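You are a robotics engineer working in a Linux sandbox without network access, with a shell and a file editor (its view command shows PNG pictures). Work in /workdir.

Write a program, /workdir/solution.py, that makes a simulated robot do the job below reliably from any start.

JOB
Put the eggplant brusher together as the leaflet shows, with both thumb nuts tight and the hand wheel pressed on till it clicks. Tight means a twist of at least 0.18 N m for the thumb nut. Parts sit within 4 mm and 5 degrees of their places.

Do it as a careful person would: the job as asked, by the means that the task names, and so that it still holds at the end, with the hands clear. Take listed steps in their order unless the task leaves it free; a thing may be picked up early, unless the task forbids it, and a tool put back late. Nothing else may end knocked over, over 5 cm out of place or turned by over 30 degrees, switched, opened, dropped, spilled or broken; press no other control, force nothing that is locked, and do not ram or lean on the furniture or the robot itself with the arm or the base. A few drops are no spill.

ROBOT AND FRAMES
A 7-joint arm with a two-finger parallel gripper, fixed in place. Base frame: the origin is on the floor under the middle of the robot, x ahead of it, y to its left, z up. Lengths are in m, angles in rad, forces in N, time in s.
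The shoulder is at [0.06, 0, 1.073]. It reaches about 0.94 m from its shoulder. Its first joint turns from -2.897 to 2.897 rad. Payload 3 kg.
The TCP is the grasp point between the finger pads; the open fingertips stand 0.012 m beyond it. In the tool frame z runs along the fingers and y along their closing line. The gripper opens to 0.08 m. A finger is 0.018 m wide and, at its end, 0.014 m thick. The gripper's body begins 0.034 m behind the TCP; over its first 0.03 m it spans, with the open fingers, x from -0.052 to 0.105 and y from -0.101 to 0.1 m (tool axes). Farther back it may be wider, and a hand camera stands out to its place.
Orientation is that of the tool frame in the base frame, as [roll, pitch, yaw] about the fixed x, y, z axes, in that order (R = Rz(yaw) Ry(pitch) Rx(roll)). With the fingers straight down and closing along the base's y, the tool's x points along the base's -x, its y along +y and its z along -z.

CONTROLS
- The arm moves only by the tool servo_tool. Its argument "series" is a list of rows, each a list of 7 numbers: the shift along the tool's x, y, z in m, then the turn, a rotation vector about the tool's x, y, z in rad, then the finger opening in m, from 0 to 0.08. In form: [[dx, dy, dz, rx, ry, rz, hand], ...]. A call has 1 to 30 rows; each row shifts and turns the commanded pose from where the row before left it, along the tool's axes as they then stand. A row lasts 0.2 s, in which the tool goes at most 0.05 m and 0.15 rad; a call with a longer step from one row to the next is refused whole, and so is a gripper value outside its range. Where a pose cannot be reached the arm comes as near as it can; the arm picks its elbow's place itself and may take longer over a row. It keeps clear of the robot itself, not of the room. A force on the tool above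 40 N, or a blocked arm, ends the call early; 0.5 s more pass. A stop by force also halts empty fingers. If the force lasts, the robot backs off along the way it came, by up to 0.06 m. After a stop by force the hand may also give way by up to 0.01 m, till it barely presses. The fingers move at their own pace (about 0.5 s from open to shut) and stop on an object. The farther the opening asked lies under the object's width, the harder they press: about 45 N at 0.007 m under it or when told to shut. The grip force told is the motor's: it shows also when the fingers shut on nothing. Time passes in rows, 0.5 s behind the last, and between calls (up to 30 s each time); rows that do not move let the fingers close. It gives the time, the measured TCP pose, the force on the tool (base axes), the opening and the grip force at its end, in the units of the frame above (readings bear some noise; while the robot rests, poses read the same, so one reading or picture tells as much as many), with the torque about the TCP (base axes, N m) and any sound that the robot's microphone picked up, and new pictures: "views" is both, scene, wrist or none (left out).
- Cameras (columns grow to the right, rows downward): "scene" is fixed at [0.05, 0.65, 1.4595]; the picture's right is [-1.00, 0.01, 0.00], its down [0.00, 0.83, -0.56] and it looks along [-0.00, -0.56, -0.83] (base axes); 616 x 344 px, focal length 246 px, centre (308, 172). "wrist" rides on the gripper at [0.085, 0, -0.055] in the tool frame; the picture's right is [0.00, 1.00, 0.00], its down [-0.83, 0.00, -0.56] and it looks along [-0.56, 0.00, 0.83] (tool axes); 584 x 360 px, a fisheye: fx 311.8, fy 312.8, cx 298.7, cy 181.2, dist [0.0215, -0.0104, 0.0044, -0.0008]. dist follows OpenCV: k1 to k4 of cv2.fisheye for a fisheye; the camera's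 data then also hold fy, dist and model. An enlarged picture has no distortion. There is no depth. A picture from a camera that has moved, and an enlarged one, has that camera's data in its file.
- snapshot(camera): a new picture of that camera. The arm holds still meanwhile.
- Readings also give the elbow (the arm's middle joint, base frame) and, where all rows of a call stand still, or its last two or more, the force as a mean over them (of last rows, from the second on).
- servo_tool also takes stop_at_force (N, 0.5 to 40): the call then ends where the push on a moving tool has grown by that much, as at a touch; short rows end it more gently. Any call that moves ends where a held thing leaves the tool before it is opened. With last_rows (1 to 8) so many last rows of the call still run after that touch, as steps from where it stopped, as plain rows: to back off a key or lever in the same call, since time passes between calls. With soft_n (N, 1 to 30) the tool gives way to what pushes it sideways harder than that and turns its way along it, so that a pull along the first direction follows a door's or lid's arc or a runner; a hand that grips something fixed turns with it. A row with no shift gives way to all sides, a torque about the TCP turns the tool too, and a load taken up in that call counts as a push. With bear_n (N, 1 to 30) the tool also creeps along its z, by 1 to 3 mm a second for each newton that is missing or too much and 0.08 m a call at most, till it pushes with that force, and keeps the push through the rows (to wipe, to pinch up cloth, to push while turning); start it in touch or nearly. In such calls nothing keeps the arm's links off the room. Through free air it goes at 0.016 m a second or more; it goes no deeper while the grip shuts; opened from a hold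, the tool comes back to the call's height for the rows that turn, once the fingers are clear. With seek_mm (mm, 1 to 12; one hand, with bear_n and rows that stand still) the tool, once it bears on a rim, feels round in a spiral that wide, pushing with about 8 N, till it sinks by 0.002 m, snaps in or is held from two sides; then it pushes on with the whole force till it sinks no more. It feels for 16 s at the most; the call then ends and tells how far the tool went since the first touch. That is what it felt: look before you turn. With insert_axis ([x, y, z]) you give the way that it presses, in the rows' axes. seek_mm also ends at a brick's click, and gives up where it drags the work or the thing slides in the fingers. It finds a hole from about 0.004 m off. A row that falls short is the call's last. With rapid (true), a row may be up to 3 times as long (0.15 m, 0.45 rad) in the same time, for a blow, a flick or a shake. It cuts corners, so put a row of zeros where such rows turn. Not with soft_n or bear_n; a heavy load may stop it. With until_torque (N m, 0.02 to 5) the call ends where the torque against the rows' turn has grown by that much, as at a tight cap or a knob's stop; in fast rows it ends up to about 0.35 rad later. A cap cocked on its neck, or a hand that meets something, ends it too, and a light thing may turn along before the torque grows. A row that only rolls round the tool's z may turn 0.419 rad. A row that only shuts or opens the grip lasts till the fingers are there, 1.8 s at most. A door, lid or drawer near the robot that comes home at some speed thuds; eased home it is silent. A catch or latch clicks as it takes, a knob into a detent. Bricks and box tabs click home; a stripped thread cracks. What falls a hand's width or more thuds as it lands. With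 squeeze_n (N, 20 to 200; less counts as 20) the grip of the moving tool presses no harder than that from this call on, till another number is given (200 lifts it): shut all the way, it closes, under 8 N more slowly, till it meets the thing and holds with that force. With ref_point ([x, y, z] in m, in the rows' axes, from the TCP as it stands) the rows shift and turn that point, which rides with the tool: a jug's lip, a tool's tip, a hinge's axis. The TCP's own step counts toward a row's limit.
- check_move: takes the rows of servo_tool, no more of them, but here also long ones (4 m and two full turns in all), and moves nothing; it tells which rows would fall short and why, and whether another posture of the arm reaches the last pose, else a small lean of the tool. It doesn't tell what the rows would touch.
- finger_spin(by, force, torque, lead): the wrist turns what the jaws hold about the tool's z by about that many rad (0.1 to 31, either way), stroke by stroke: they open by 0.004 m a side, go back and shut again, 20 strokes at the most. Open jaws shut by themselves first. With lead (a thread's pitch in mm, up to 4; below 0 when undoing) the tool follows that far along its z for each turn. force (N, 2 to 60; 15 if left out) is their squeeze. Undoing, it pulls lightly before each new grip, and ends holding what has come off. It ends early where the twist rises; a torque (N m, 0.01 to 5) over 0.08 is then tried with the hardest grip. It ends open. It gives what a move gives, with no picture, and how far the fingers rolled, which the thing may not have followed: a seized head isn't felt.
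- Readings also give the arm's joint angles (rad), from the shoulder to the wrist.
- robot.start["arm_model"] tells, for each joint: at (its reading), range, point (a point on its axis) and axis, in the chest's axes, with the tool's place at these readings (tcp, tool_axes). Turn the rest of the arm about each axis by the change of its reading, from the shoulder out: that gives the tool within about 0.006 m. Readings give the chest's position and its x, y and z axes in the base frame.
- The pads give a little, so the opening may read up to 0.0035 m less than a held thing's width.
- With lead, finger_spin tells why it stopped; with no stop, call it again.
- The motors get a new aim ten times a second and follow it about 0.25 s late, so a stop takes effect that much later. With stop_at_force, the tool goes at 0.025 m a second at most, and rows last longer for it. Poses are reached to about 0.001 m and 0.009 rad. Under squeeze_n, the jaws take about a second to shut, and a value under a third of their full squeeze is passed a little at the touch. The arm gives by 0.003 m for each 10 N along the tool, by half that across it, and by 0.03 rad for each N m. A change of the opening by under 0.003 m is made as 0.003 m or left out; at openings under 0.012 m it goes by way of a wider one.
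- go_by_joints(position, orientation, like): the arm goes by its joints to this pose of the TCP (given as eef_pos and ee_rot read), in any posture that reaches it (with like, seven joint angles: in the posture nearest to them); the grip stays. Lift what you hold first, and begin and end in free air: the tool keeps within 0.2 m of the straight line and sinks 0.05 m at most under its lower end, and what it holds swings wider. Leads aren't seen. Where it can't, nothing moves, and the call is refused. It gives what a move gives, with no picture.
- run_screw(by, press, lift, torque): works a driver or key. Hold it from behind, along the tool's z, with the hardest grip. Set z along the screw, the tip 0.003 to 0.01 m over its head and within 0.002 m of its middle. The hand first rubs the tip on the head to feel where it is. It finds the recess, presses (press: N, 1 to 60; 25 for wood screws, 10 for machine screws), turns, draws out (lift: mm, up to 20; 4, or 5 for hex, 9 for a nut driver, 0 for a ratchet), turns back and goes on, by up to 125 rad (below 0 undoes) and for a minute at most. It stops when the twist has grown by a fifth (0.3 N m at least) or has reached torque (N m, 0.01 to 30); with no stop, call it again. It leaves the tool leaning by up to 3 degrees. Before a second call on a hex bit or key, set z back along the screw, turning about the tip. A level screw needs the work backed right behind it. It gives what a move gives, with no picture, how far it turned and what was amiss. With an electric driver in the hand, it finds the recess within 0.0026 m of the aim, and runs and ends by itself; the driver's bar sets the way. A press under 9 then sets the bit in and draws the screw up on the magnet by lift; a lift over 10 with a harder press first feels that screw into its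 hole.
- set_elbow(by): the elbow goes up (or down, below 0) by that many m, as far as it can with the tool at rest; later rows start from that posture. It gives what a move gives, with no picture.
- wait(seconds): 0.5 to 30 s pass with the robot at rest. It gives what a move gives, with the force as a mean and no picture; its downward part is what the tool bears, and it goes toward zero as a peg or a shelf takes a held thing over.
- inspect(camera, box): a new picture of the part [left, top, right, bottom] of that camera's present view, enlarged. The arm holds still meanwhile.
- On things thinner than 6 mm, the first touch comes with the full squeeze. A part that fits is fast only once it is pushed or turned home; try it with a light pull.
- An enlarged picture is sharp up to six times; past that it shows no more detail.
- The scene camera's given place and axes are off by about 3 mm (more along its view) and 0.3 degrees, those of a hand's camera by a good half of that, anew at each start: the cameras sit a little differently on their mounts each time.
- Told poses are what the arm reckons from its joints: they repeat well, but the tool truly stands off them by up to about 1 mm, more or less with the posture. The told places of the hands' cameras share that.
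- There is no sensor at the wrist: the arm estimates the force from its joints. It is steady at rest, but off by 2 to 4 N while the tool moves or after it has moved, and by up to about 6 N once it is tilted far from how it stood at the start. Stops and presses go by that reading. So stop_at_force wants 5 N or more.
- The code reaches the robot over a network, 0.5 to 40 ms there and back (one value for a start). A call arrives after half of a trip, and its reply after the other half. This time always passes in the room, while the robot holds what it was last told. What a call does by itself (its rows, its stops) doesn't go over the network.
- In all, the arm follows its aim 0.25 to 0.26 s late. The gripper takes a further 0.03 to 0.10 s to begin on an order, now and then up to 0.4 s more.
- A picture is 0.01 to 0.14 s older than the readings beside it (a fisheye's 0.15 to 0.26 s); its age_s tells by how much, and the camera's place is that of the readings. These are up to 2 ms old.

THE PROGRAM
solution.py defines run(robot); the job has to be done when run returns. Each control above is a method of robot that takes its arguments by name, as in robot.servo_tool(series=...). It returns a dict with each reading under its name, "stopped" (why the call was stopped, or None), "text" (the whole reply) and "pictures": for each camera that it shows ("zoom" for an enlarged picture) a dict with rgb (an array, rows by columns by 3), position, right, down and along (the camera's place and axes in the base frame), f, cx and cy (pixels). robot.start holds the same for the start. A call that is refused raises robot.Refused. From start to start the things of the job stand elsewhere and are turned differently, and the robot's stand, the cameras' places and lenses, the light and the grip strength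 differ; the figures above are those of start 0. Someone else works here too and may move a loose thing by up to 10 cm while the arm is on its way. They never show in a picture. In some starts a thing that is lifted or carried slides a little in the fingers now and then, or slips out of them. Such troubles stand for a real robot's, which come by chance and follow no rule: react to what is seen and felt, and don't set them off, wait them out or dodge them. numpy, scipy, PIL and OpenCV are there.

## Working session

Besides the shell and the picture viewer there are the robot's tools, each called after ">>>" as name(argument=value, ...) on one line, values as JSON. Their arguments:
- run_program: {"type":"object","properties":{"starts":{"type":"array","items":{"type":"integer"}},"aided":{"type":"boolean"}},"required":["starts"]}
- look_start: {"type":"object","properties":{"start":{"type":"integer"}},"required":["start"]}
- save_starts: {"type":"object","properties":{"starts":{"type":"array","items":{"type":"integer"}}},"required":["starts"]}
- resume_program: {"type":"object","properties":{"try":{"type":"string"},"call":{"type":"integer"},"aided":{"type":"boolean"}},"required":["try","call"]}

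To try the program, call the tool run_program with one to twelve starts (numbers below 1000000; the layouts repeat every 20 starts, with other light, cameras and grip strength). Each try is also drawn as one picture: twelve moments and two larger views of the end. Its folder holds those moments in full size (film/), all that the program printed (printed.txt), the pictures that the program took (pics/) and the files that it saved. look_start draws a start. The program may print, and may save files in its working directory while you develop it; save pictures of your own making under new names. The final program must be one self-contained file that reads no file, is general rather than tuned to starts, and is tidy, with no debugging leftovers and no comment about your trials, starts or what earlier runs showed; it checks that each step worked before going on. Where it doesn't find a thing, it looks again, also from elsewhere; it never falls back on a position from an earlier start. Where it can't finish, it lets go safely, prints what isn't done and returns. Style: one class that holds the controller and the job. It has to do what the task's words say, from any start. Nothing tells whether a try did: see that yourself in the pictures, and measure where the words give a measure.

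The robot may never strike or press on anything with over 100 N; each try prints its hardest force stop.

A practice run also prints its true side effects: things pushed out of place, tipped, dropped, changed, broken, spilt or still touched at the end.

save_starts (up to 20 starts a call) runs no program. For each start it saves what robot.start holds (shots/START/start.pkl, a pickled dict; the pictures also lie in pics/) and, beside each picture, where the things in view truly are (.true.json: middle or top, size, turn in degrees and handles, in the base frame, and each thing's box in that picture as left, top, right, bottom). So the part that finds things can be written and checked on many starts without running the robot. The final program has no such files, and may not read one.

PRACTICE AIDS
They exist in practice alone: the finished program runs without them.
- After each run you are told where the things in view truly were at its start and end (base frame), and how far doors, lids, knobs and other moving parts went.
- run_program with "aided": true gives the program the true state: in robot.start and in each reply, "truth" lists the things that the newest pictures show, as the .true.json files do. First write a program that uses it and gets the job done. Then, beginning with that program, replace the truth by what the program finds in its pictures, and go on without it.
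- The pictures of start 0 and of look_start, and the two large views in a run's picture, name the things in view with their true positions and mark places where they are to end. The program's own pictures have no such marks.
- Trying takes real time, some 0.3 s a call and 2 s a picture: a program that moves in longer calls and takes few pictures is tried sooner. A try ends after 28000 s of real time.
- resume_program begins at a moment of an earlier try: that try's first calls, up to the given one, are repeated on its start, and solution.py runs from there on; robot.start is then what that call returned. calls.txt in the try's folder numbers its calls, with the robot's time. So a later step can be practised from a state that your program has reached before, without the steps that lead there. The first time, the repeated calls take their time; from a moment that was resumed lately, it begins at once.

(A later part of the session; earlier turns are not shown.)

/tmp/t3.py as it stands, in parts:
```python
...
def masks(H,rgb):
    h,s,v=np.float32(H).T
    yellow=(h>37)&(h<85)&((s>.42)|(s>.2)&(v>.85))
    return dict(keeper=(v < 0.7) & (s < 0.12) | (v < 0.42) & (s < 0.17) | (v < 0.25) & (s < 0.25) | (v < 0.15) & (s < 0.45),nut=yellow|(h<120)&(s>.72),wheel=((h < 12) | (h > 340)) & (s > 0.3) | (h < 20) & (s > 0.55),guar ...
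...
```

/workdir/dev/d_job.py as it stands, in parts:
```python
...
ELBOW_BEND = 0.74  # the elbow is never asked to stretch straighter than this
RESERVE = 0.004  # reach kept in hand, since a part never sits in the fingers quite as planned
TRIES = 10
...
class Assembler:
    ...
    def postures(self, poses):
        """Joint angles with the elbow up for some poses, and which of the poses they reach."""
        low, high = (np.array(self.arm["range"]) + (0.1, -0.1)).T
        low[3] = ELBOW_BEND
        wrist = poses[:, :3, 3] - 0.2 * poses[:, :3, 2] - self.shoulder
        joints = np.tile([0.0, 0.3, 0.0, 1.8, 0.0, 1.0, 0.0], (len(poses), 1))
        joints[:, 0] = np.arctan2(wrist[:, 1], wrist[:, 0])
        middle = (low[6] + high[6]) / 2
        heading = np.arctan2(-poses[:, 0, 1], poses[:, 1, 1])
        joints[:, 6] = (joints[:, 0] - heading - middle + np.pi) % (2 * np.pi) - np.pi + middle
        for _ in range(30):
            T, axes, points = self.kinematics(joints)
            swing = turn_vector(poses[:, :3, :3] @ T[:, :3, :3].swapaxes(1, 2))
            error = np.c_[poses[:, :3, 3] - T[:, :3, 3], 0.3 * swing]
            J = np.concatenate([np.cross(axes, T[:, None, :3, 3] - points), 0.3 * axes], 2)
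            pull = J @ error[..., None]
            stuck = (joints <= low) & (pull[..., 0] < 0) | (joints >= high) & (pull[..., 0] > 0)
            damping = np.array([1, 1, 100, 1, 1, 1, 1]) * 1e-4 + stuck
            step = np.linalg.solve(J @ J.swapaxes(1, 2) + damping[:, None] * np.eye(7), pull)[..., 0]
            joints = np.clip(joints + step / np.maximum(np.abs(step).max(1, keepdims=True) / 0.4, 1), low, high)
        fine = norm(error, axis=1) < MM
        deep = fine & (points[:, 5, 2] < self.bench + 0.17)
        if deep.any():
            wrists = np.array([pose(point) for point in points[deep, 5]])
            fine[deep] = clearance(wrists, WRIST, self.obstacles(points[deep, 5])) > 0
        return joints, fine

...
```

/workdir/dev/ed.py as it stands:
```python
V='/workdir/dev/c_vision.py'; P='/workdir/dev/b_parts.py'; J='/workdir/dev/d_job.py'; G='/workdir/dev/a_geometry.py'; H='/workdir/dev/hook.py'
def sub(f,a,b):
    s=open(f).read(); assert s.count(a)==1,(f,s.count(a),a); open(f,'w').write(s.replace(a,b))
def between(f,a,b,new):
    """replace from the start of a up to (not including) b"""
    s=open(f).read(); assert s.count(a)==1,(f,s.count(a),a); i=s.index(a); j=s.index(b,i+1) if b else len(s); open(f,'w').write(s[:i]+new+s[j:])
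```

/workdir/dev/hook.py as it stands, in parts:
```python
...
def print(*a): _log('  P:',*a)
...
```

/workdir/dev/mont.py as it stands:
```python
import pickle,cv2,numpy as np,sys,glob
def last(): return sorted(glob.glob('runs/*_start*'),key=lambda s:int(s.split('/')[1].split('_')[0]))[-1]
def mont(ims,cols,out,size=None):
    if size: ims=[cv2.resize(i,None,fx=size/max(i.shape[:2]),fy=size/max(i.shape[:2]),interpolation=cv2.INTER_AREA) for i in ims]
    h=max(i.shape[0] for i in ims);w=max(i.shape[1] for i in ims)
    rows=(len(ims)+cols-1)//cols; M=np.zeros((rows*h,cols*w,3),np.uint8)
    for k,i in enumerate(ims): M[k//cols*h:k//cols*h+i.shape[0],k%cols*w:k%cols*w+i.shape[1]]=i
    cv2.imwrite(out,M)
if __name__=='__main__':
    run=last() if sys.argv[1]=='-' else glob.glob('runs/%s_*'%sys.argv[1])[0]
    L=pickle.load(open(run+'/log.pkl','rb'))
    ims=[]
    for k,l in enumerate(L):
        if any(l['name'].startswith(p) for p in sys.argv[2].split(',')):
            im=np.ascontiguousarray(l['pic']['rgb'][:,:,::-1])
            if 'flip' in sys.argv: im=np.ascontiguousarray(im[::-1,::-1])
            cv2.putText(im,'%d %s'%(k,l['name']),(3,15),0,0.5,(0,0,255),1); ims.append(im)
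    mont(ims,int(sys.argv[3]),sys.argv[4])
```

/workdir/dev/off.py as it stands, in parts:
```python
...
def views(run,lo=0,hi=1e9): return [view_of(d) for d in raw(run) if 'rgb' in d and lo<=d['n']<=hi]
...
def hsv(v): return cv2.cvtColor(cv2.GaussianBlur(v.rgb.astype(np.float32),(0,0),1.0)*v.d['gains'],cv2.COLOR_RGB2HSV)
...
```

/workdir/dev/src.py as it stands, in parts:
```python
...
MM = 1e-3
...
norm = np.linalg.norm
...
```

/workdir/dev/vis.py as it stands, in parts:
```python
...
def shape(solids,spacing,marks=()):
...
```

```bash
cd /workdir && cat dev/c_vision.py
```

```text
# ---------------------------------------------------------------- vision

FOUND = 0.52  # the score from which a fit counts as the thing
SURE = 0.68  # and from which nothing else can pass for it
FREE = (15, 15, 15, 20, 20, 20)  # spreads of a fit: mm along, degrees about x, y, z
LOOSE = (8, 8, 6, 15, 15, 10)
LEVEL = (8, 8, 0.5, 0.1, 0.1, 5)
KNOWN = (2, 2, 1, 2, 2, 2)
STANDING = (2, 2, 0.1, 0.05, 0.05, 1)


def white_balance(rgb):
    """Channel gains that give the blue bench its standard colour; None if too little of it shows."""
    pixels = cv2.blur(rgb, (5, 5))[::3, ::3].reshape(-1, 3).astype(np.float32) + 1
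    bright = pixels[pixels.min(1) >= np.percentile(pixels.min(1), 80)]
    r, g, b = (pixels / np.median(bright, 0)).T
    blue = (b > 1.2 * r) & (b < 1.9 * r) & (g > 1.08 * r) & (b > g) & (b > 0.25)
    return np.float32([0.375, 0.46, 0.53]) / np.median(pixels[blue], 0) if blue.mean() > 0.03 else None


def colour_masks(rgb, gains):
    balanced = cv2.GaussianBlur(rgb.astype(np.float32), (0, 0), 1.0) * gains
    h, s, v = cv2.split(cv2.cvtColor(balanced, cv2.COLOR_RGB2HSV))
    printed = np.uint8(((h > 85) & (h < 130) | (h > 245) & (h < 310)) & (s > 0.25))
    cv2.drawContours(printed, cv2.findContours(printed, cv2.RETR_EXTERNAL, cv2.CHAIN_APPROX_SIMPLE)[0], -1, 1, -1)
    yellow = (h > 37) & (h < 85) & ((s > 0.42) | (s > 0.2) & (v > 0.85))
    dark = (v < 0.7) & (s < 0.12) | (v < 0.42) & (s < 0.17) | (v < 0.25) & (s < 0.25) | (v < 0.15) & (s < 0.45)
    glare = rgb[..., :2].min(2) > 222
    labels = cv2.connectedComponents(np.uint8(glare))[1]
    gleam = glare & ~np.isin(labels, np.r_[labels[[0, -1]].ravel(), labels[:, [0, -1]].ravel()])
    vague = glare | (v < 0.22) | (h > 85) & (h < 130) & (s > 0.5)  # glare, deep shade and mirrored green
    return {
        "green": (h > 130) & (h < 180) & (s > 0.25),
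        "yellow": yellow,
        "brass": yellow | ((h < 120) & (s > 0.72) | gleam) & (printed == 0),  # it mirrors what is around it
        "orange": (h > 20) & (h < 37) & (s > 0.6) | (h > 15) & (h < 22) & (s > 0.45),
        "red": ((h < 12) | (h > 340)) & (s > 0.3) | (h < 20) & (s > 0.55),
        "wood": (h > 15) & (h < 42) & (s > 0.22) & (s < 0.62),
        "dark": cv2.morphologyEx(np.uint8(dark), cv2.MORPH_OPEN, np.ones((5, 5), np.uint8)) > 0,
        "white": (s < 0.17) & (v > 0.25),
        "bench": (h > 185) & (h < 230) & (s > 0.18) & (v > 0.22) & (v < 0.85),
        "print": printed > 0,
        "maybe": vague,
        "maybe orange": vague | (h > 8) & (h < 28) & (s > 0.25),  # what is behind the guard shows through
        "any": v >= 0,
    }


def doubtful(view, colour):
    """Where a view can't tell whether a thing of some colour is there."""
    return view.masks.get("maybe " + colour, view.masks["maybe"])


def make_view(picture, gains, mount, near):
    """A pinhole picture with its camera; mount corrects the camera's told pose, near are the hand's blocks."""
    axes = np.array([picture["right"], picture["down"], picture["along"]]).T
    told = pose(picture["position"], turn(turn_vector(axes)))
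    rgb = picture["rgb"]
    return Bag(told=told, T=told @ mount, f=picture["f"], centre=np.array([picture["cx"], picture["cy"]]) - 0.5,
               rgb=rgb, tone=cv2.GaussianBlur(np.sqrt(rgb.astype(np.float32) + 4), (0, 0), 0.8),
               masks=colour_masks(rgb, gains), shape=rgb.shape[:2], near=near, field=np.ones(rgb.shape[:2], bool))


def project(view, points):
    q = (points - view.T[:3, 3]) @ view.T[:3, :3]
    return view.centre + view.f * q[..., :2] / np.maximum(q[..., 2:], 5 * MM)


def on_level(view, pixels, height):
    """Where the rays of the pixels meet a level plane."""
    flat = (np.asarray(pixels) - view.centre) / view.f
    rays = np.concatenate([flat, np.ones_like(flat[..., :1])], -1) @ view.T[:3, :3].T
    return view.T[:3, 3] + rays * (height - view.T[2, 3]) / np.minimum(rays[..., 2:], -0.05)


def in_picture(view, pixels, margin=0):
    return ((pixels >= margin) & (pixels <= np.array(view.shape[::-1]) - 1 - margin)).all(-1)


def pixels_per_m(view, point):
    return view.f / max((point - view.T[:3, 3]) @ view.T[:3, 2], 0.03)


def has_colour(views, colour, points):
    """Which points show the colour in one of the views."""
    found = np.zeros(points.shape[:-1], bool)
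    for view in views:
        pixels = project(view, points)
        inside = in_picture(view, pixels)
        u, v = np.round(pixels[inside]).astype(int).T
        found[inside] |= view.masks[colour][v, u]
    return found


def paint(shape, outlines):
    """A mask of the convex hulls of some sets of pixels."""
    mask = np.zeros(shape, np.uint8)
    for pixels in outlines:
        cv2.fillConvexPoly(mask, cv2.convexHull(np.int32(np.clip(pixels, -4000, 4000) * 8)), 1, shift=3)
    return mask > 0


def outlines(view, kind, T):
    return [project(view, apply(T, solid.corners)) for solid in kind.painted]


def evidence(view, kind, others, floor):
    """Where a view shows the kind's colour and no other thing claims it, and where it plainly doesn't."""
    corners = block_corners(gather([(view.near, np.eye(4))] + [(t.kind.blocks, t.T) for t in others]))
    ahead = ((corners - view.T[:3, 3]) @ view.T[:3, 2]).min(1) > 5 * MM
    covered = paint(view.shape, project(view, corners[ahead & (corners[..., 2].max(1) > floor)]))
    coloured = np.any([view.masks[colour] for colour in kind.colours], 0)
    own = coloured & ~paint(view.shape, project(view, block_corners(view.near)))
    for colour in {t.kind.colour for t in others}:
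        own &= ~(view.masks[colour] & paint(view.shape, [o for t in others if t.kind.colour == colour
                                                         for o in outlines(view, t.kind, t.T)]))
    return own, ~coloured & ~covered & ~doubtful(view, kind.colour)


def stamp(view, kind, T, scale):
    """The outline of a thing, filled, and a band round it, at a scale of the picture; with their corner pixel."""
    pixels = [(o + 0.5) * scale - 0.5 for o in outlines(view, kind, T)]
    band = max(2, int(round(4 * MM * scale * pixels_per_m(view, T[:3, 3]))))
    corner = np.floor(np.vstack(pixels).min(0)).astype(int) - band - 1
    size = np.minimum(np.ceil(np.vstack(pixels).max(0)).astype(int) + band + 2 - corner, 400)
    inside = paint(tuple(size[::-1]), [p - corner for p in pixels]).astype(np.float32)
    rim = cv2.dilate(inside, np.ones((2 * band + 1,) * 2, np.uint8)) - inside
    return inside / max(inside.sum(), 1), rim / max(rim.sum(), 1), corner


def shrink(view, kind, others, level):
    """The evidence of a view, scaled down to what the kind's size calls for."""
    across = kind.size * pixels_per_m(view, on_level(view, view.centre, level))
    side = int(np.clip((45 + 150 * kind.size) / across, 0.1, 1) * view.shape[1])
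    scale = side / view.shape[1]
    size = (side, int(round(view.shape[0] * scale)))
    own, lacking = (cv2.resize(m.astype(np.float32), size, interpolation=cv2.INTER_AREA)
                    for m in evidence(view, kind, others, level + 10 * MM))
    return Bag(view=view, scale=scale, own=own, lacking=lacking, whole=np.ones_like(own))


def window(image, corner, shape):
    return cv2.warpAffine(image, np.float32([[1, 0, -corner[0]], [0, 1, -corner[1]]]), shape[::-1],
                          flags=cv2.INTER_NEAREST)


def agreement(maps, kind, T):
    """How well the colour fills the thing's outline and stops there (up to 1), and how much of it shows."""
    total = seen = 0.0
    for m in maps:
        if (apply(T, kind.middle) - m.view.T[:3, 3]) @ m.view.T[:3, 2] < 0.03:
            continue
        inside, rim, corner = stamp(m.view, kind, T, m.scale)
        own, lacking = window(m.own, corner, inside.shape), window(m.lacking, corner, inside.shape)
        shown = ((own + lacking) * inside).sum()
        spill = (own * rim).sum() / max((window(m.whole, corner, rim.shape) * rim).sum(), 0.05)
        total += ((own - lacking) * inside).sum() - shown * spill
        seen += shown
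    return total / max(seen, 0.7), seen


def resting(kind, R, point, level):
    """The pose of a thing that lies on a level with its middle over a point."""
    T = pose((0, 0, 0), R)
    return shifted(T, [*(point - R @ kind.middle)[:2], level - apply(T, kind.corners)[:, 2].min()])


def best_overlap(m, kind, R, point, level, radius):
    """Slides the outline of a thing that lies turned by R over a view, round a point; the best (score, pose)."""
    T = resting(kind, R, point, level)
    reach = int(radius * pixels_per_m(m.view, point) * m.scale) + 2
    inside, rim, corner = stamp(m.view, kind, T, m.scale)
    shape = tuple(np.add(inside.shape, 2 * reach))
    own, lacking = window(m.own, corner - reach, shape), window(m.lacking, corner - reach, shape)
    score = cv2.matchTemplate(own - lacking, inside, cv2.TM_CCORR) - cv2.matchTemplate(own, rim, cv2.TM_CCORR)
    _, value, _, at = cv2.minMaxLoc(score)
    middle = apply(T, kind.middle)
    pixel = project(m.view, middle) + (np.array(at) - reach) / m.scale
    return value + favour(kind, T), shifted(T, on_level(m.view, pixel, middle[2]) - middle)


def likely_poses(m, kind, point, level):
    """Distinct poses round a point whose outlines suit a view."""
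    found = []
    for rest in kind.rests:
        on_end = kind.axis is not None and abs(rest[2, kind.axis]) > 0.9
        found += [best_overlap(m, kind, angles(z=yaw) @ rest, point, level, kind.size / 2)
                  for yaw in ([0] if on_end else range(0, kind.yaws, 18))]
    found.sort(key=lambda f: -f[0])
    chosen = []
    for value, T in found:
        new = all(attitude_gap(kind, T, other) > 40 for other in chosen)
        if new and len(chosen) < 8 and value > max(found[0][0] - 0.25, 0):
            near = [best_overlap(m, kind, angles(z=yaw) @ T[:3, :3], apply(T, kind.middle), level, kind.size / 10)
                    for yaw in (-8, -4, 0, 4, 8)]
            chosen.append(max(near, key=lambda f: f[0])[1])
    return chosen


def favour(kind, T):
    """A thing most likely lies its usual way."""
    return 0.05 * (T[2, 2] > 0.95 or kind.axis == 0 and abs(T[2, 0]) < 0.2)


def attitude_gap(kind, A, B):
    """The angle in degrees between two poses of a thing; a round thing's own spin doesn't count."""
    if kind.axis is None:
        return np.degrees(norm(turn_vector(A[:3, :3].T @ B[:3, :3])))
    return np.degrees(np.arccos(np.clip(A[:3, kind.axis] @ B[:3, kind.axis], -1, 1)))


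def visible_edges(view, kind, T, around):
    eye = apply(inv(T), view.T[:3, 3])
    toward = unit(eye - kind.points)
    a, b = (toward * kind.first).sum(1), (toward * kind.second).sum(1)
    points = apply(T, kind.points)
    index = np.flatnonzero(np.where(kind.sharp, np.maximum(a, b) > 0.02, a * b < 0)
                           & in_picture(view, project(view, points), 4))
    index = index[~behind_solids(kind.solids, kind.points[index], eye)]
    return index[~behind_blocks(gather([(view.near, np.eye(4))] + around), points[index], view.T[:3, 3])]


def match_edges(view, kind, T, index, reach):
    """For edge points of the model: the offset in pixels to the edge in the picture, its worth and its slope."""
    points = apply(T, kind.points[index])
    pixels = project(view, points)
    along = unit(project(view, points + kind.tangents[index] @ T[:3, :3].T * MM) - pixels)
    across = np.c_[-along[:, 1], along[:, 0]]
    steps = np.arange(-int(reach) - 4, int(reach) + 5)
    line = np.float32(pixels[:, None] + steps[:, None] * across[:, None])
    tones = sum(cv2.remap(view.tone, line + np.float32(side * along[:, None]), None, cv2.INTER_LINEAR,
                          borderMode=cv2.BORDER_REPLICATE) for side in (-1.5, 0, 1.5)) / 3
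    own = cv2.remap(np.uint8(view.masks[kind.colour] | doubtful(view, kind.colour)), line, None, cv2.INTER_NEAREST)
    slope = norm(tones[:, 2:] - tones[:, :-2], axis=2)
    before, here, after = slope[:, :-2], slope[:, 1:-1], slope[:, 2:]
    worth = np.where(cv2.dilate(own, np.ones((1, 7), np.uint8))[:, 2:-2] | kind.bare[index, None], 1.0, 0.3)
    peaks = ((here >= before) & (here > after)) * worth * np.minimum(here, 1.5)
    peaks *= np.exp(-0.5 * (steps[2:-2] / reach) ** 2)
    best = np.arange(len(points)), peaks.argmax(1)
    before, here, after = before[best], here[best], after[best]
    fraction = 0.5 * (before - after) / np.minimum(before - 2 * here + after, -1e-6)
    offset = steps[2:-2][best[1]] + np.clip(fraction, -0.5, 0.5)
    q = (points - view.T[:3, 3]) @ view.T[:3, :3]
    gradient = (np.c_[across, -(across * q[:, :2]).sum(1) / q[:, 2]] * view.f / q[:, 2:]) @ view.T[:3, :3].T
    return points, offset, (peaks[best] > 0) * worth[best] * np.clip((here - 0.15) / 0.5, 0, 1), gradient


def fit_edges(views, kind, T, pivot, spread, around, reaches=(5, 3.5, 2.5, 1.5, 1, 0.6, 0.4), mount=None):
    """Moves a pose till the model's edges lie on those of the views; gives it with the share that do.

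    spread: how far it may plausibly shift (mm) along and turn (degrees) about the axes of pivot.
    reaches: how far (mm) to look for an edge in each round. With a mount, that is fitted too, in place.
    """
    play = [] if mount is None else [3 * MM] * 3 + [0.004] * 3
    sigma = np.r_[np.array(spread[:3]) * MM, np.radians(spread[3:]), play]
    x, local, quality = np.zeros(len(sigma)), inv(pivot) @ T, 0.0
    for count, reach in enumerate(reaches):
        if count % 3 == 0:
            shown = [(v, i) for v in views for i in [visible_edges(v, kind, T, around)] if len(i) > 5]
        if not shown:
            break
        rows = []
        for view, index in shown:
            pixels = float(np.clip(reach * MM * pixels_per_m(view, T[:3, 3]), 2, 30))
            points, offset, worth, g = match_edges(view, kind, T, index, pixels)
            A, C = pivot[:3, :3], view.T[:3, :3]
            rows.append(np.c_[offset, worth, np.full(len(g), pixels), g @ A,
                              np.cross(points - apply(pivot, x[:3]), g) @ A,
                              -g @ C, -np.cross(points - view.T[:3, 3], g) @ C])
        rows = np.vstack(rows)
        offset, worth, pixels, J = rows[:, 0], rows[:, 1], rows[:, 2], rows[:, 3:3 + len(x)]
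        step = np.zeros(len(x))
        for share in (1, 2, 3, 3):
            w = worth / (1 + ((offset - J @ step) * share / pixels) ** 2) ** 2 / 4
            step = np.linalg.solve(J.T @ (J * w[:, None]) + np.diag(sigma ** -2), J.T @ (w * offset) - x / sigma ** 2)
        x += step
        T = pivot @ pose(x[:3], turn(x[3:6])) @ local
        quality = float(np.mean(worth * (np.abs(offset - J @ step) < np.maximum(pixels * 0.75, 1.2))))
        if mount is not None:
            mount[:] = mount @ pose(step[6:9], turn(step[9:]))
            for view in views:
                view.T = view.told @ mount
    return unspun(kind, T, pivot @ local), quality


def unspun(kind, T, like):
    """A round thing's pose without the spin about its own axis that it has against another pose."""
    if kind.axis is None:
        return T
    old, new = like[:3, kind.axis], T[:3, kind.axis]
    return pose(T[:3, 3], turn(unit(np.cross(old, new)) * np.radians(attitude_gap(kind, like, T))) @ like[:3, :3])


def edge_tally(views, kind, T, around):
    """How many edge points of the model the views bear out, and how many should show."""
    matched = count = 0
    for view in views:
        index = visible_edges(view, kind, T, around)
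        if len(index):
            reach = max(2.0, 0.8 * MM * pixels_per_m(view, T[:3, 3]))
            _, offset, worth, _ = match_edges(view, kind, T, index, reach)
            matched, count = matched + (worth * (np.abs(offset) < reach)).sum(), count + len(index)
    return np.array([matched, count])


def has_room(kind, T, others):
    """Whether a thing can be at a pose without cutting into another; holders and seats are too coarse to tell."""
    solid = [(t.kind.blocks, t.T) for t in others if t.kind.colour not in ("wood", "any")]
    at_seat = any(off_line(seat, inv(t.T) @ T) < 0.008 for t in others if t.name == "frame"
                  for seat in SEATS if seat.kind is kind)
    return not solid or at_seat or kind.colour == "wood" or clearance(T[None], kind.blocks, gather(solid))[0] > -0.005


def measure(views, maps, kind, T, others, spread):
    """Fits a lying thing near a pose; the score joins the agreement of its outline and of its edges."""
    around = [(t.kind.blocks, t.T) for t in others]
    T, quality = fit_edges(views, kind, T, pose(apply(T, kind.middle)), spread, around)
    filled, seen = agreement(maps, kind, T)
    return Bag(T=T, score=(filled + quality) / 2 + favour(kind, T), filled=filled, quality=quality, seen=seen,
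               denied=seen > 0.3 and filled * max(0.7 / seen, 1) + 2 * quality < 0.65)


def colour_patches(m, kind, level):
    """Where a view shows most of the kind's colour on the bench, as (amount, map, point)."""
    width = max(3, int(0.6 * kind.size * m.scale * pixels_per_m(m.view, on_level(m.view, m.view.centre, level))))
    own = m.own * cv2.resize(np.float32(m.view.field), m.own.shape[::-1])
    amount = cv2.blur(own, (width, width), borderType=cv2.BORDER_CONSTANT)
    for _ in range(4):
        _, value, _, at = cv2.minMaxLoc(amount)
        cv2.circle(amount, at, int(1.3 * width), 0, -1)
        if value > 0.04:
            yield value, m, on_level(m.view, np.array(at) / m.scale, level + kind.height / 2)


def jostle(views, maps, kind, best, others, merit):
    """Improves a poor fit by trying poses all round it, for a thing may have come to rest at any slant."""
    chance = np.random.default_rng(0)
    for _ in range(80):
        if best.quality > 0.78 and merit(best) > 0.8:
            break
        middle, scale = apply(best.T, kind.middle), chance.uniform(0.3, 1)
        trials = [pose(middle + chance.normal(0, 0.1 * scale * kind.size, 3), turn(chance.normal(0, 0.35 * scale, 3)))
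                  @ shifted(best.T, -middle) for _ in range(6)]
        fit = measure(views, maps, kind, max(trials, key=lambda T: agreement(maps, kind, T)[0]), others, FREE)
        best = max(best, fit, key=merit)
    return best


def first_guesses(maps, kind, level, heights, wanted):
    """The most promising poses at the patches of a kind's colour; wanted tells which points are worth a try."""
    def promise(T, height):
        filled, seen = agreement(maps, kind, T)
        return filled + favour(kind, T) + 0.1 * min(seen, 1.5) - 0.5 * abs(height), T

    tried, starts = [], []
    for _, m, point in sorted((p for m in maps for p in colour_patches(m, kind, level)), key=lambda p: -p[0]):
        if not wanted(point) or len(tried) == 10 or sum(norm(point - p) < kind.size / 2 for p in tried) > 1:
            continue
        tried.append(point)
        for T in likely_poses(m, kind, point, level):
            middle = apply(T, kind.middle)
            u, v = np.clip(project(m.view, middle), 0, np.array(m.view.shape[::-1]) - 1).astype(int)
            ray = m.view.T[:3, 3] - middle
            if m.view.field[v, u]:
                starts.append(max((promise(shifted(T, ray * h / ray[2]), h) for h in heights), key=lambda s: s[0]))
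    starts.sort(key=lambda s: -s[0])
    return [T for value, T in starts[:6] if value > max(starts[0][0] - 0.2, 0.15)]


def detect(views, kind, others, level, spread, heights=(0,), guess=None, least=FOUND, thorough=False, avoid=(),
           like=None):
    """Searches the views for a thing of a kind; the best find with at least some score, if there is one.

    With a guess of its pose it looks only near that, else anywhere but near the points to avoid.
    like: an earlier pose of a thing that can't have been turned right round since.
    """
    def wanted(point):
        if guess is None:
            return all(norm((point - other)[:2]) > kind.size / 2 for other in avoid)
        return norm((point - apply(guess, kind.middle))[:2]) < 0.03 + kind.size / 2

    def possible(fit):
        sunk = spread is LOOSE and apply(fit.T, kind.corners)[:, 2].min() < level - 0.012
        return not sunk and has_room(kind, fit.T, others)

    def merit(fit):
        return fit.score + 0.1 * min(fit.seen, 1.5) - 0.3 * (not possible(fit))

    maps = [shrink(v, kind, others, level) for v in views]
    starts = first_guesses(maps, kind, level, heights, wanted) + [guess] * (guess is not None)
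    if not starts:
        return None
    best = max((measure(views, maps, kind, T, others, spread) for T in starts), key=merit)
    if spread is LOOSE and least < SURE and (thorough or 0.3 < best.score < SURE):
        best = jostle(views, maps, kind, best, others, merit)
    if kind.twin is not None:
        around = [(t.kind.blocks, t.T) for t in others]
        gain = edge_tally(views, kind, best.T @ kind.twin, around) - edge_tally(views, kind, best.T, around)
        if gain[0] > 0.4 * gain[1] if like is None else attitude_gap(kind, best.T, like) > 90:
            best = measure(views, maps, kind, best.T @ kind.twin, others, spread)
    return best if best.score > least and best.seen > 0.3 and possible(best) else None


def follow_hold(view, kind, known, tool, around, doubt):
    """The pose of a thing between the fingers, and the share of its edges that bear it out.

    It counts as still at the known pose unless another fits better by the doubt, and by more the less that
    one lies straight below it.
    """
    def share(T):
        matched, count = edge_tally([view], kind, T, around)
        return matched / max(count, expected, 1)

    def worth(T):
        slide = apply(T @ inv(known), tool[:3, 3]) - tool[:3, 3]
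        odd = norm(slide - UP * min(slide[2], 0)) / MM + attitude_gap(kind, T, known) / (1 + sag / 2)
        return share(T) - min(0.015 * odd, 0.12)

    expected, sag = edge_tally([view], kind, known, around)[1], kind.sag
    firm = fit_edges([view], kind, known, tool, (0.3, 0.3, 0.3, 0.4, 0.5, 0.4), around, (1.5, 1, 0.6))[0]
    starts = [drawn(0, 0, z, angles(x=tip)) for tip, z in product({0, sag, -sag}, (0, 4, 8))]
    fits = [fit_edges([view], kind, tool @ start @ inv(tool) @ known, tool, (1, 0.5, 3, 1 + sag, 2, 1), around,
                      (3, 2.5, 1.5, 1, 0.6, 0.4))[0] for start in starts]
    starts = [drawn(0, 0, 0, angles(y=swing)) for swing in (0, 8, -8)]
    if max(map(share, fits)) < 0.65:
        starts += [drawn(x, 0, z, angles(y=swing))
                   for x, z, swing in product((0, 7, -7), (0, 6), (0, 15, -15, 28, -28))]
    fits += [fit_edges([view], kind, tool @ start @ inv(tool) @ known, tool, (4, 0.5, 4, 1 + sag, 8, 1), around)[0]
             for start in starts]
    if max(map(share, fits)) < 0.8:
        fits += [fit_edges([view], kind, known @ drawn(0, way * y, 0), tool, (4, 0.5, 4, 1, 4, 1), around)[0]
                 for y in range(12, kind.slide + 1, 7) for way in (1, -1)]
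    slid = max(fits, key=worth)
    T = slid if worth(slid) > max(share(firm) + doubt, 0.3) else firm
    return T, share(T)


def bench_points(view, level):
    """Where a view shows the blue bench top."""
    v, u = np.nonzero(cv2.erode(np.uint8(view.masks["bench"]), np.ones((7, 7), np.uint8))[::2, ::2])
    return on_level(view, np.c_[u, v] * 2.0, level)[:, :2]


def find_leaflet(views, centre, back):
    """The pose of the leaflet's lower edge: a white strip with bench before it, behind the centre."""
    best = 0, None
    for skew in np.arange(-24, 24.1, 1.5):
        R = angles(z=skew) @ np.c_[np.cross(back, UP), back, UP]
        x, y = np.meshgrid(np.arange(-0.4, 0.4, 0.005), np.arange(0.05, 0.3, 0.002))
        points = centre + np.dstack([x, y, 0 * x]) @ R.T
        edge = has_colour(views, "bench", points)[:-3] & has_colour(views, "white", points)[3:]
        _, value, _, (i, j) = cv2.minMaxLoc(cv2.blur(np.float32(edge), (85, 3), borderType=cv2.BORDER_CONSTANT))
        if value > best[0]:
            best = value, pose(points[j + 2, i], R)
    return best[1] if best[0] > 0.25 else None
```

```bash
cd /workdir && cat dev/off.py; ls runs/056_start382 | head -80 | tr '\n' ' '; echo; sed -n 1,26p runs/056_start382/log.txt | cut -c1-200; sed -n 8,40p runs/056_start397/log.txt | cut -c1-200
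```

```text
import pickle,glob,sys,os,time; sys.path.insert(0,'/workdir/dev')
exec(''.join(open('/workdir/dev/%s.py'%n).read() for n in('a_geometry','b_parts','c_vision','d_job')))
from mont import mont
def raw(run): return pickle.load(open(glob.glob('/workdir/runs/%s*'%run)[0]+'/views.pkl','rb'))
def view_of(d):
    t=d['told']; v=make_view(dict(rgb=d['rgb'],position=t[:3,3],right=t[:3,0],down=t[:3,1],along=t[:3,2],f=d['f'],cx=d['centre'][0]+.5,cy=d['centre'][1]+.5),d['gains'],inv(t)@d['T'],d['near']); v.d=d; return v
def views(run,lo=0,hi=1e9): return [view_of(d) for d in raw(run) if 'rgb' in d and lo<=d['n']<=hi]
def things(v,*but): return [Bag(name=n,kind=PARTS.get(n) or (LEAFLET if n=='leaflet' else ROLLER_REST),T=T,seat=None) for n,T in v.d['things'] if n not in but]
def fmt(T): return '[%s | %s]'%(' '.join('%.1f'%v for v in T[:3,3]*1000),' '.join('%.1f'%v for v in np.degrees(turn_vector(T[:3,:3]))))
def draw(view,items):
    im=np.ascontiguousarray(view.rgb[:,:,::-1]).copy()
    for kind,T,col in items:
        for u in project(view,apply(T,kind.points[visible_edges(view,kind,T,[])])): cv2.circle(im,(int(u[0]*16),int(u[1]*16)),12,col,-1,cv2.LINE_AA,4)
    return im
def hsv(v): return cv2.cvtColor(cv2.GaussianBlur(v.rgb.astype(np.float32),(0,0),1.0)*v.d['gains'],cv2.COLOR_RGB2HSV)
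def load(run,n):
    d=pickle.load(open(glob.glob('/workdir/runs/%s*'%run)[0]+'/state_%d.pkl'%n,'rb')); st=pickle.load(open('/workdir/shots/0/start.pkl','rb'))
    a=Assembler(Bag(start=st)); d.pop('n')
    for t,(T,seat,home,dropped) in zip(a.things,d.pop('things')):
        t.T,t.home,t.dropped=T,home,dropped; t.seat=next((x for x in SEATS if x.name==seat),None)
        if t.seat: a.frame.kind=joined(a.frame.kind,t.kind,home)
    a.leaflet.T=d.pop('leaflet'); a.fixtures=[Bag(name='roller rest',kind=ROLLER_REST,T=T) for T in d.pop('fixtures')]
    a.area=hull(np.vstack([apply(t.T,t.kind.corners) for t in a.things[:-2] if t.T is not None])); d.setdefault('station',a.frame.T); d.setdefault('centre',d['station'][:3,3]); vars(a).update(d)
    if apply(inv(a.board.T),a.centre)[1]<0: a.board.T=a.board.T@pose(R=angles(z=180))
    return a
def top(a,extra=(),size=400):
    im=np.full((size,size,3),255,np.uint8); C=inv(a.frame.T); s=size/0.7
    px=lambda p:np.int32((apply(C,p)[:,:2]*(1,-1)+(0,-.05))*s+size/2)
    cv2.polylines(im,[px(np.c_[a.outline,np.full(len(a.outline),a.bench)])],True,(255,0,0))
    for b,T,col in [(t.kind.blocks,t.T,(0,0,0)) for t in a.others()]+list(extra):
        for c in block_corners(gather([(b,T)])): cv2.polylines(im,[cv2.convexHull(px(c))],True,col)
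    return im
calls.txt d001_survey.jpg d002_survey.jpg d003_survey.jpg d004_loc_pan.jpg d005_loc_pan.jpg d006_there.jpg d007_hold_pan.jpg d008_survey.jpg d009_survey.jpg d010_survey.jpg d011_survey.jpg d012_survey.jpg d013_survey.jpg d014_survey.jpg d015_survey.jpg d016_survey.jpg d017_survey.jpg d018_survey.jpg d019_survey.jpg d020_survey.jpg d021_survey.jpg d022_survey.jpg d023_survey.jpg d024_survey.jpg d025_survey.jpg d026_survey.jpg d027_survey.jpg d028_survey.jpg d029_survey.jpg d030_survey.jpg d031_survey.jpg d032_survey.jpg d033_survey.jpg d034_survey.jpg d035_survey.jpg d036_survey.jpg d037_survey.jpg d038_survey.jpg d039_survey.jpg d040_survey.jpg d041_survey.jpg d042_survey.jpg d043_survey.jpg d044_survey.jpg d045_survey.jpg d046_survey.jpg d047_survey.jpg d048_survey.jpg d049_survey.jpg d050_survey.jpg d051_survey.jpg d052_survey.jpg d053_survey.jpg d054_survey.jpg d055_survey.jpg d056_survey.jpg d057_survey.jpg d058_survey.jpg d059_survey.jpg d060_survey.jpg d061_survey.jpg d062_survey.jpg d063_survey.jpg d064_survey.jpg d065_survey.jpg d066_survey.jpg d067_survey.jpg d068_survey.jpg d069_survey.jpg d070_survey.jpg d071_survey.jpg d072_survey.jpg d073_survey.jpg d074_survey.jpg d075_survey.jpg d076_survey.jpg d077_survey.jpg d078_survey.jpg d079_survey.jpg 
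find_frame #0-6 1.1s 
calibrate #6-25 5.3s bench 0.7400 mount [-1.3 -0.1 1.6 | 0.1 -0.1 -0.0] err [-1.8  0.1  0. ]
survey #25-35 13.5s fra:2 gua:2 boa:8 whe:2 dri:2 sho:2 pan:3 kee:2 kee:2 nut:3 nut:2 pac:2 pac:2 d3
--- dirt pan try 0 at #35
locate #35-42 0.9s pan tilt 0.1 z -0.0 err [-1.2  0.8  0. ] d5
plan_seat #42-42 0.5s pan cost 9 lean 0/0 at [  0. -44.  20.] margin 12.0/8.0
  still_there #45-47 0.1s [0.7 0.1 -0.3 | -0.1 -0.1 -0.0]q0.97 f0.88 seen 0.97 d6
  check_hold #50-52 0.6s REF gap 2.7 [0.3 -0.6 0.9 | 0.5 0.2 0.4] q0.96 d7
   DROP dirt pan at row 16 of 20
   #54 servo_tool STOP stopped in row 12: the held thing left the tool; the commanded pose is now the measured one
  P: the pan slipped out of the fingers
recover #54-55 0.0s 
--- dirt pan try 1 at #55
survey #55-83 SETBACK not found: pan
  P: not found: pan
recover #83-83 0.0s 
--- dirt pan try 2 at #83
survey #83-111 SETBACK not found: pan
  P: not found: pan
recover #111-111 0.0s 
--- dirt pan try 3 at #111
survey #111-139 SETBACK not found: pan
  P: not found: pan
recover #139-139 0.0s 
--- dirt pan try 4 at #139
survey #139-167 SETBACK not found: pan
  check_hold #47-49 0.6s REF gap 2.7 [0.3 0.3 0.2 | -0.9 -0.2 -0.0] q0.96 d7
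   DROP dirt pan at row 29 of 30
  P: the pan slipped out of the fingers
recover #51-52 0.0s 
--- dirt pan try 1 at #52
survey #52-80 SETBACK not found: pan
  P: not found: pan
recover #80-80 0.0s 
--- dirt pan try 2 at #80
survey #80-90 11.9s fra:1 gua:2 boa:9 whe:1 dri:2 sho:2 pan:60 kee:2 kee:2 nut:2 nut:1 pac:2 pac:2 d19
locate #90-97 SETBACK the pan is not where it was
  P: the pan is not where it was
recover #97-97 0.0s 
--- dirt pan try 3 at #97
survey #97-107 9.2s fra:1 gua:1 boa:9 whe:1 dri:1 sho:2 pan:362 kee:2 kee:2 nut:1 nut:1 pac:2 pac:2 d24
locate #107-114 4.8s pan tilt 13.2 z 38.2 err [-278.2 -259.4  -18.5] d26
plan_seat #114-114 0.7s pan cost 17 lean 13/0 at [ 0. 44. 20.] margin 12.0/8.0
  remeasure #119-119 0.0s DENIED pan f-0.11 q0.29 seen 0.95
still_there #117-119 SETBACK the pan has been moved
fetch #114-119 SETBACK the pan has been moved
  P: the pan has been moved
recover #119-121 0.0s 
--- dirt pan try 4 at #121
locate #121-128 SETBACK the pan is not where it was
  P: the pan is not where it was
recover #128-128 0.0s 
--- dirt pan try 5 at #128
survey #128-138 6.2s fra:1 gua:1 boa:9 whe:1 dri:2 sho:2 pan:332 kee:2 kee:2 nut:2 nut:2 pac:129 pac:3 d32
locate #138-145 3.7s pan tilt 0.0 z 16.9 err [-284.3 -204.7  -39.5] d34
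plan_seat #145-145 0.7s pan cost 9 lean 0/0 at [ 0. 44. 20.] margin 12.0/8.0
  remeasure #150-150 0.0s DENIED pan f0.21 q0.18 seen 0.98
still_there #148-150 SETBACK the pan has been moved
fetch #145-150 SETBACK the pan has been moved
```

```bash
cd /workdir && export OMP_NUM_THREADS=1 && cat dev/mont.py && python3 - <<'E'
exec(open('dev/off.py').read())
a=views('056_start382',55,83); b=views('056_start397',52,97)
print([v.d['n'] for v in a],[v.d['n'] for v in b])
ims=[np.ascontiguousarray(v.rgb[:,:,::-1]) for v in a[:4]+[b[1],b[3],b[-2],b[-1]]]
ims=[cv2.resize(i,(450,450)) for i in ims]
cv2.imwrite('v/a.png',np.vstack([np.hstack(ims[:4]),np.hstack(ims[4:])]))
print(a[0].d['truth'].get('dirt pan')); print(b[0].d['truth'].get('dirt pan'))
E
```

```text
import pickle,cv2,numpy as np,sys,glob
def last(): return sorted(glob.glob('runs/*_start*'),key=lambda s:int(s.split('/')[1].split('_')[0]))[-1]
def mont(ims,cols,out,size=None):
    if size: ims=[cv2.resize(i,None,fx=size/max(i.shape[:2]),fy=size/max(i.shape[:2]),interpolation=cv2.INTER_AREA) for i in ims]
    h=max(i.shape[0] for i in ims);w=max(i.shape[1] for i in ims)
    rows=(len(ims)+cols-1)//cols; M=np.zeros((rows*h,cols*w,3),np.uint8)
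    for k,i in enumerate(ims): M[k//cols*h:k//cols*h+i.shape[0],k%cols*w:k%cols*w+i.shape[1]]=i
    cv2.imwrite(out,M)
if __name__=='__main__':
    run=last() if sys.argv[1]=='-' else glob.glob('runs/%s_*'%sys.argv[1])[0]
    L=pickle.load(open(run+'/log.pkl','rb'))
    ims=[]
    for k,l in enumerate(L):
        if any(l['name'].startswith(p) for p in sys.argv[2].split(',')):
            im=np.ascontiguousarray(l['pic']['rgb'][:,:,::-1])
            if 'flip' in sys.argv: im=np.ascontiguousarray(im[::-1,::-1])
            cv2.putText(im,'%d %s'%(k,l['name']),(3,15),0,0.5,(0,0,255),1); ims.append(im)
    mont(ims,int(sys.argv[3]),sys.argv[4])
[59, 62, 65, 68, 71, 74, 77, 80, 83] [56, 59, 62, 65, 68, 71, 74, 77, 80, 84, 87, 90, 94, 97]
[{'name': 'dirt pan', 'centre': [0.649, 0.272, 0.786], 'size': [0.141, 0.089, 0.022], 'yaw': 56.0, 'tilt': 75, 'foot_top_z': [0.74, 0.832]}]
[{'name': 'dirt pan', 'centre': [0.55, 0.528, 0.807], 'size': [0.141, 0.089, 0.022], 'yaw': 166.0, 'tilt': 39, 'foot_top_z': [0.75, 0.864]}]
```

View /workdir/v/a.png

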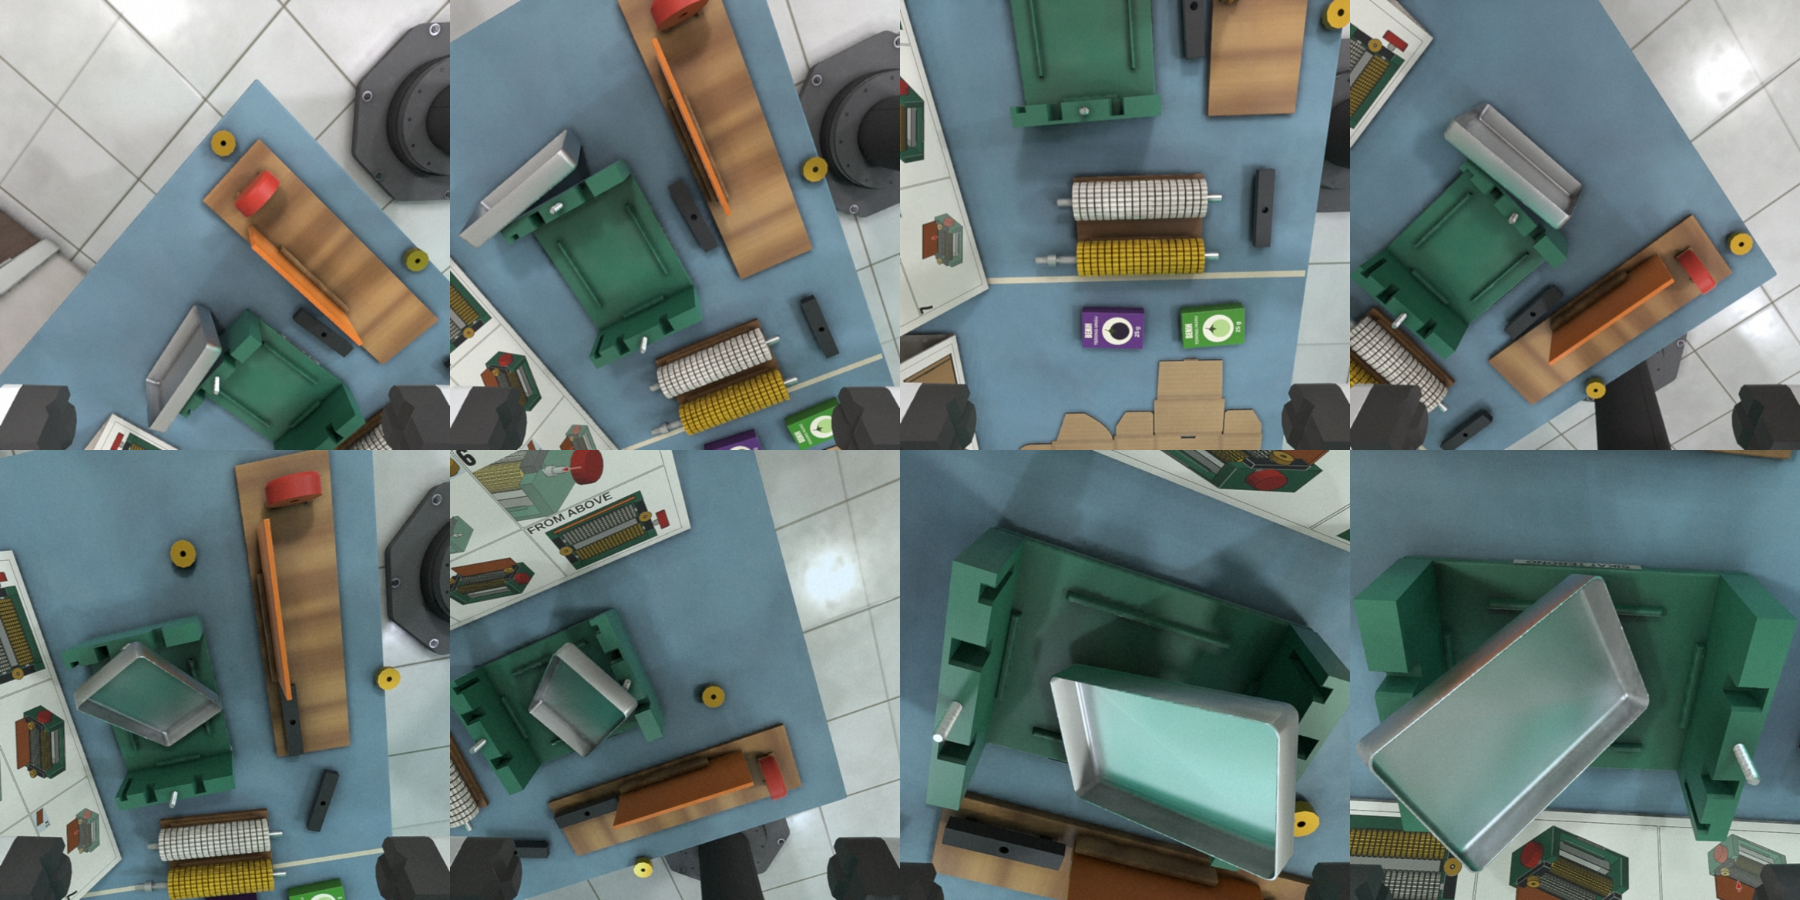

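```bash
cd /workdir && export OMP_NUM_THREADS=1 && grep -n "MOST_LEAN =" dev/*.py && python3 - <<'E'
exec(open('dev/ed.py').read())
sub(J,"        fine = norm(error, axis=1) < MM\n","        fine = (norm(error, axis=1) < MM) & (np.abs(joints[:, 2]) < ELBOW_SWING)\n")
sub(J,"RESERVE = 0.004 ","ELBOW_SWING = 0.6  # nor to swing farther to the side\nRESERVE = 0.004 ")
E
python3 - <<'E'
exec(open('dev/off.py').read())
a=views('056_start382',55,83); b=views('056_start397',52,97)
ims=[]
for v in [a[1],a[3],b[1],b[3],b[-2],b[-1]]:
    im=np.ascontiguousarray(v.rgb[:,:,::-1]).copy()
    im[v.masks['white']]=(255,0,255); im[v.masks['maybe']&~v.masks['white']]=(0,255,255)
    ims.append(im)
mont(ims,3,'v/a.png',450)
for v,pts in ((b[-2],[(260,320),(330,340),(200,280),(380,290),(200,130),(60,130),(250,200),(420,200)]),(b[-1],[(200,270),(130,330),(250,230),(300,160),(60,160),(390,200),(180,130)]),(b[1],[(150,250),(170,240),(130,240),(150,180),(170,310)])):
    H=hsv(v); s=v.shape[0]/450
    print([tuple(np.round(H[int(y*s),int(x*s)],2).tolist()) for x,y in pts])
E
```

```text
dev/a_geometry.py:17:MOST_LEAN = 62  # degrees by which the fingers may be off plumb
dev/src.py:17:MOST_LEAN = 62  # degrees by which the fingers may be off plumb
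[(186.24000549316406, 0.23999999463558197, 0.8899999856948853), (187.7100067138672, 0.23999999463558197, 0.9300000071525574), (196.1199951171875, 0.17000000178813934, 0.8199999928474426), (232.1300048828125, 0.05000000074505806, 0.8100000023841858), (164.25, 0.38999998569488525, 0.3700000047683716), (163.91000366210938, 0.3499999940395355, 0.5199999809265137), (160.64999389648438, 0.4300000071525574, 0.15000000596046448), (183.4199981689453, 0.3700000047683716, 0.30000001192092896)]
[(176.8699951171875, 0.25999999046325684, 0.6200000047683716), (188.6199951171875, 0.1599999964237213, 0.6600000262260437), (189.1999969482422, 0.12999999523162842, 0.5299999713897705), (161.41000366210938, 0.5099999904632568, 0.30000001192092896), (161.83999633789062, 0.6299999952316284, 0.25), (159.10000610351562, 0.5299999713897705, 0.3499999940395355), (157.2899932861328, 0.3799999952316284, 0.33000001311302185)]
[(173.36000061035156, 0.3499999940395355, 0.4099999964237213), (167.86000061035156, 0.3700000047683716, 0.38999998569488525), (171.8800048828125, 0.3199999928474426, 0.4399999976158142), (183.6199951171875, 0.3799999952316284, 0.4300000071525574), (159.13999938964844, 0.5699999928474426, 0.20000000298023224)]
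```

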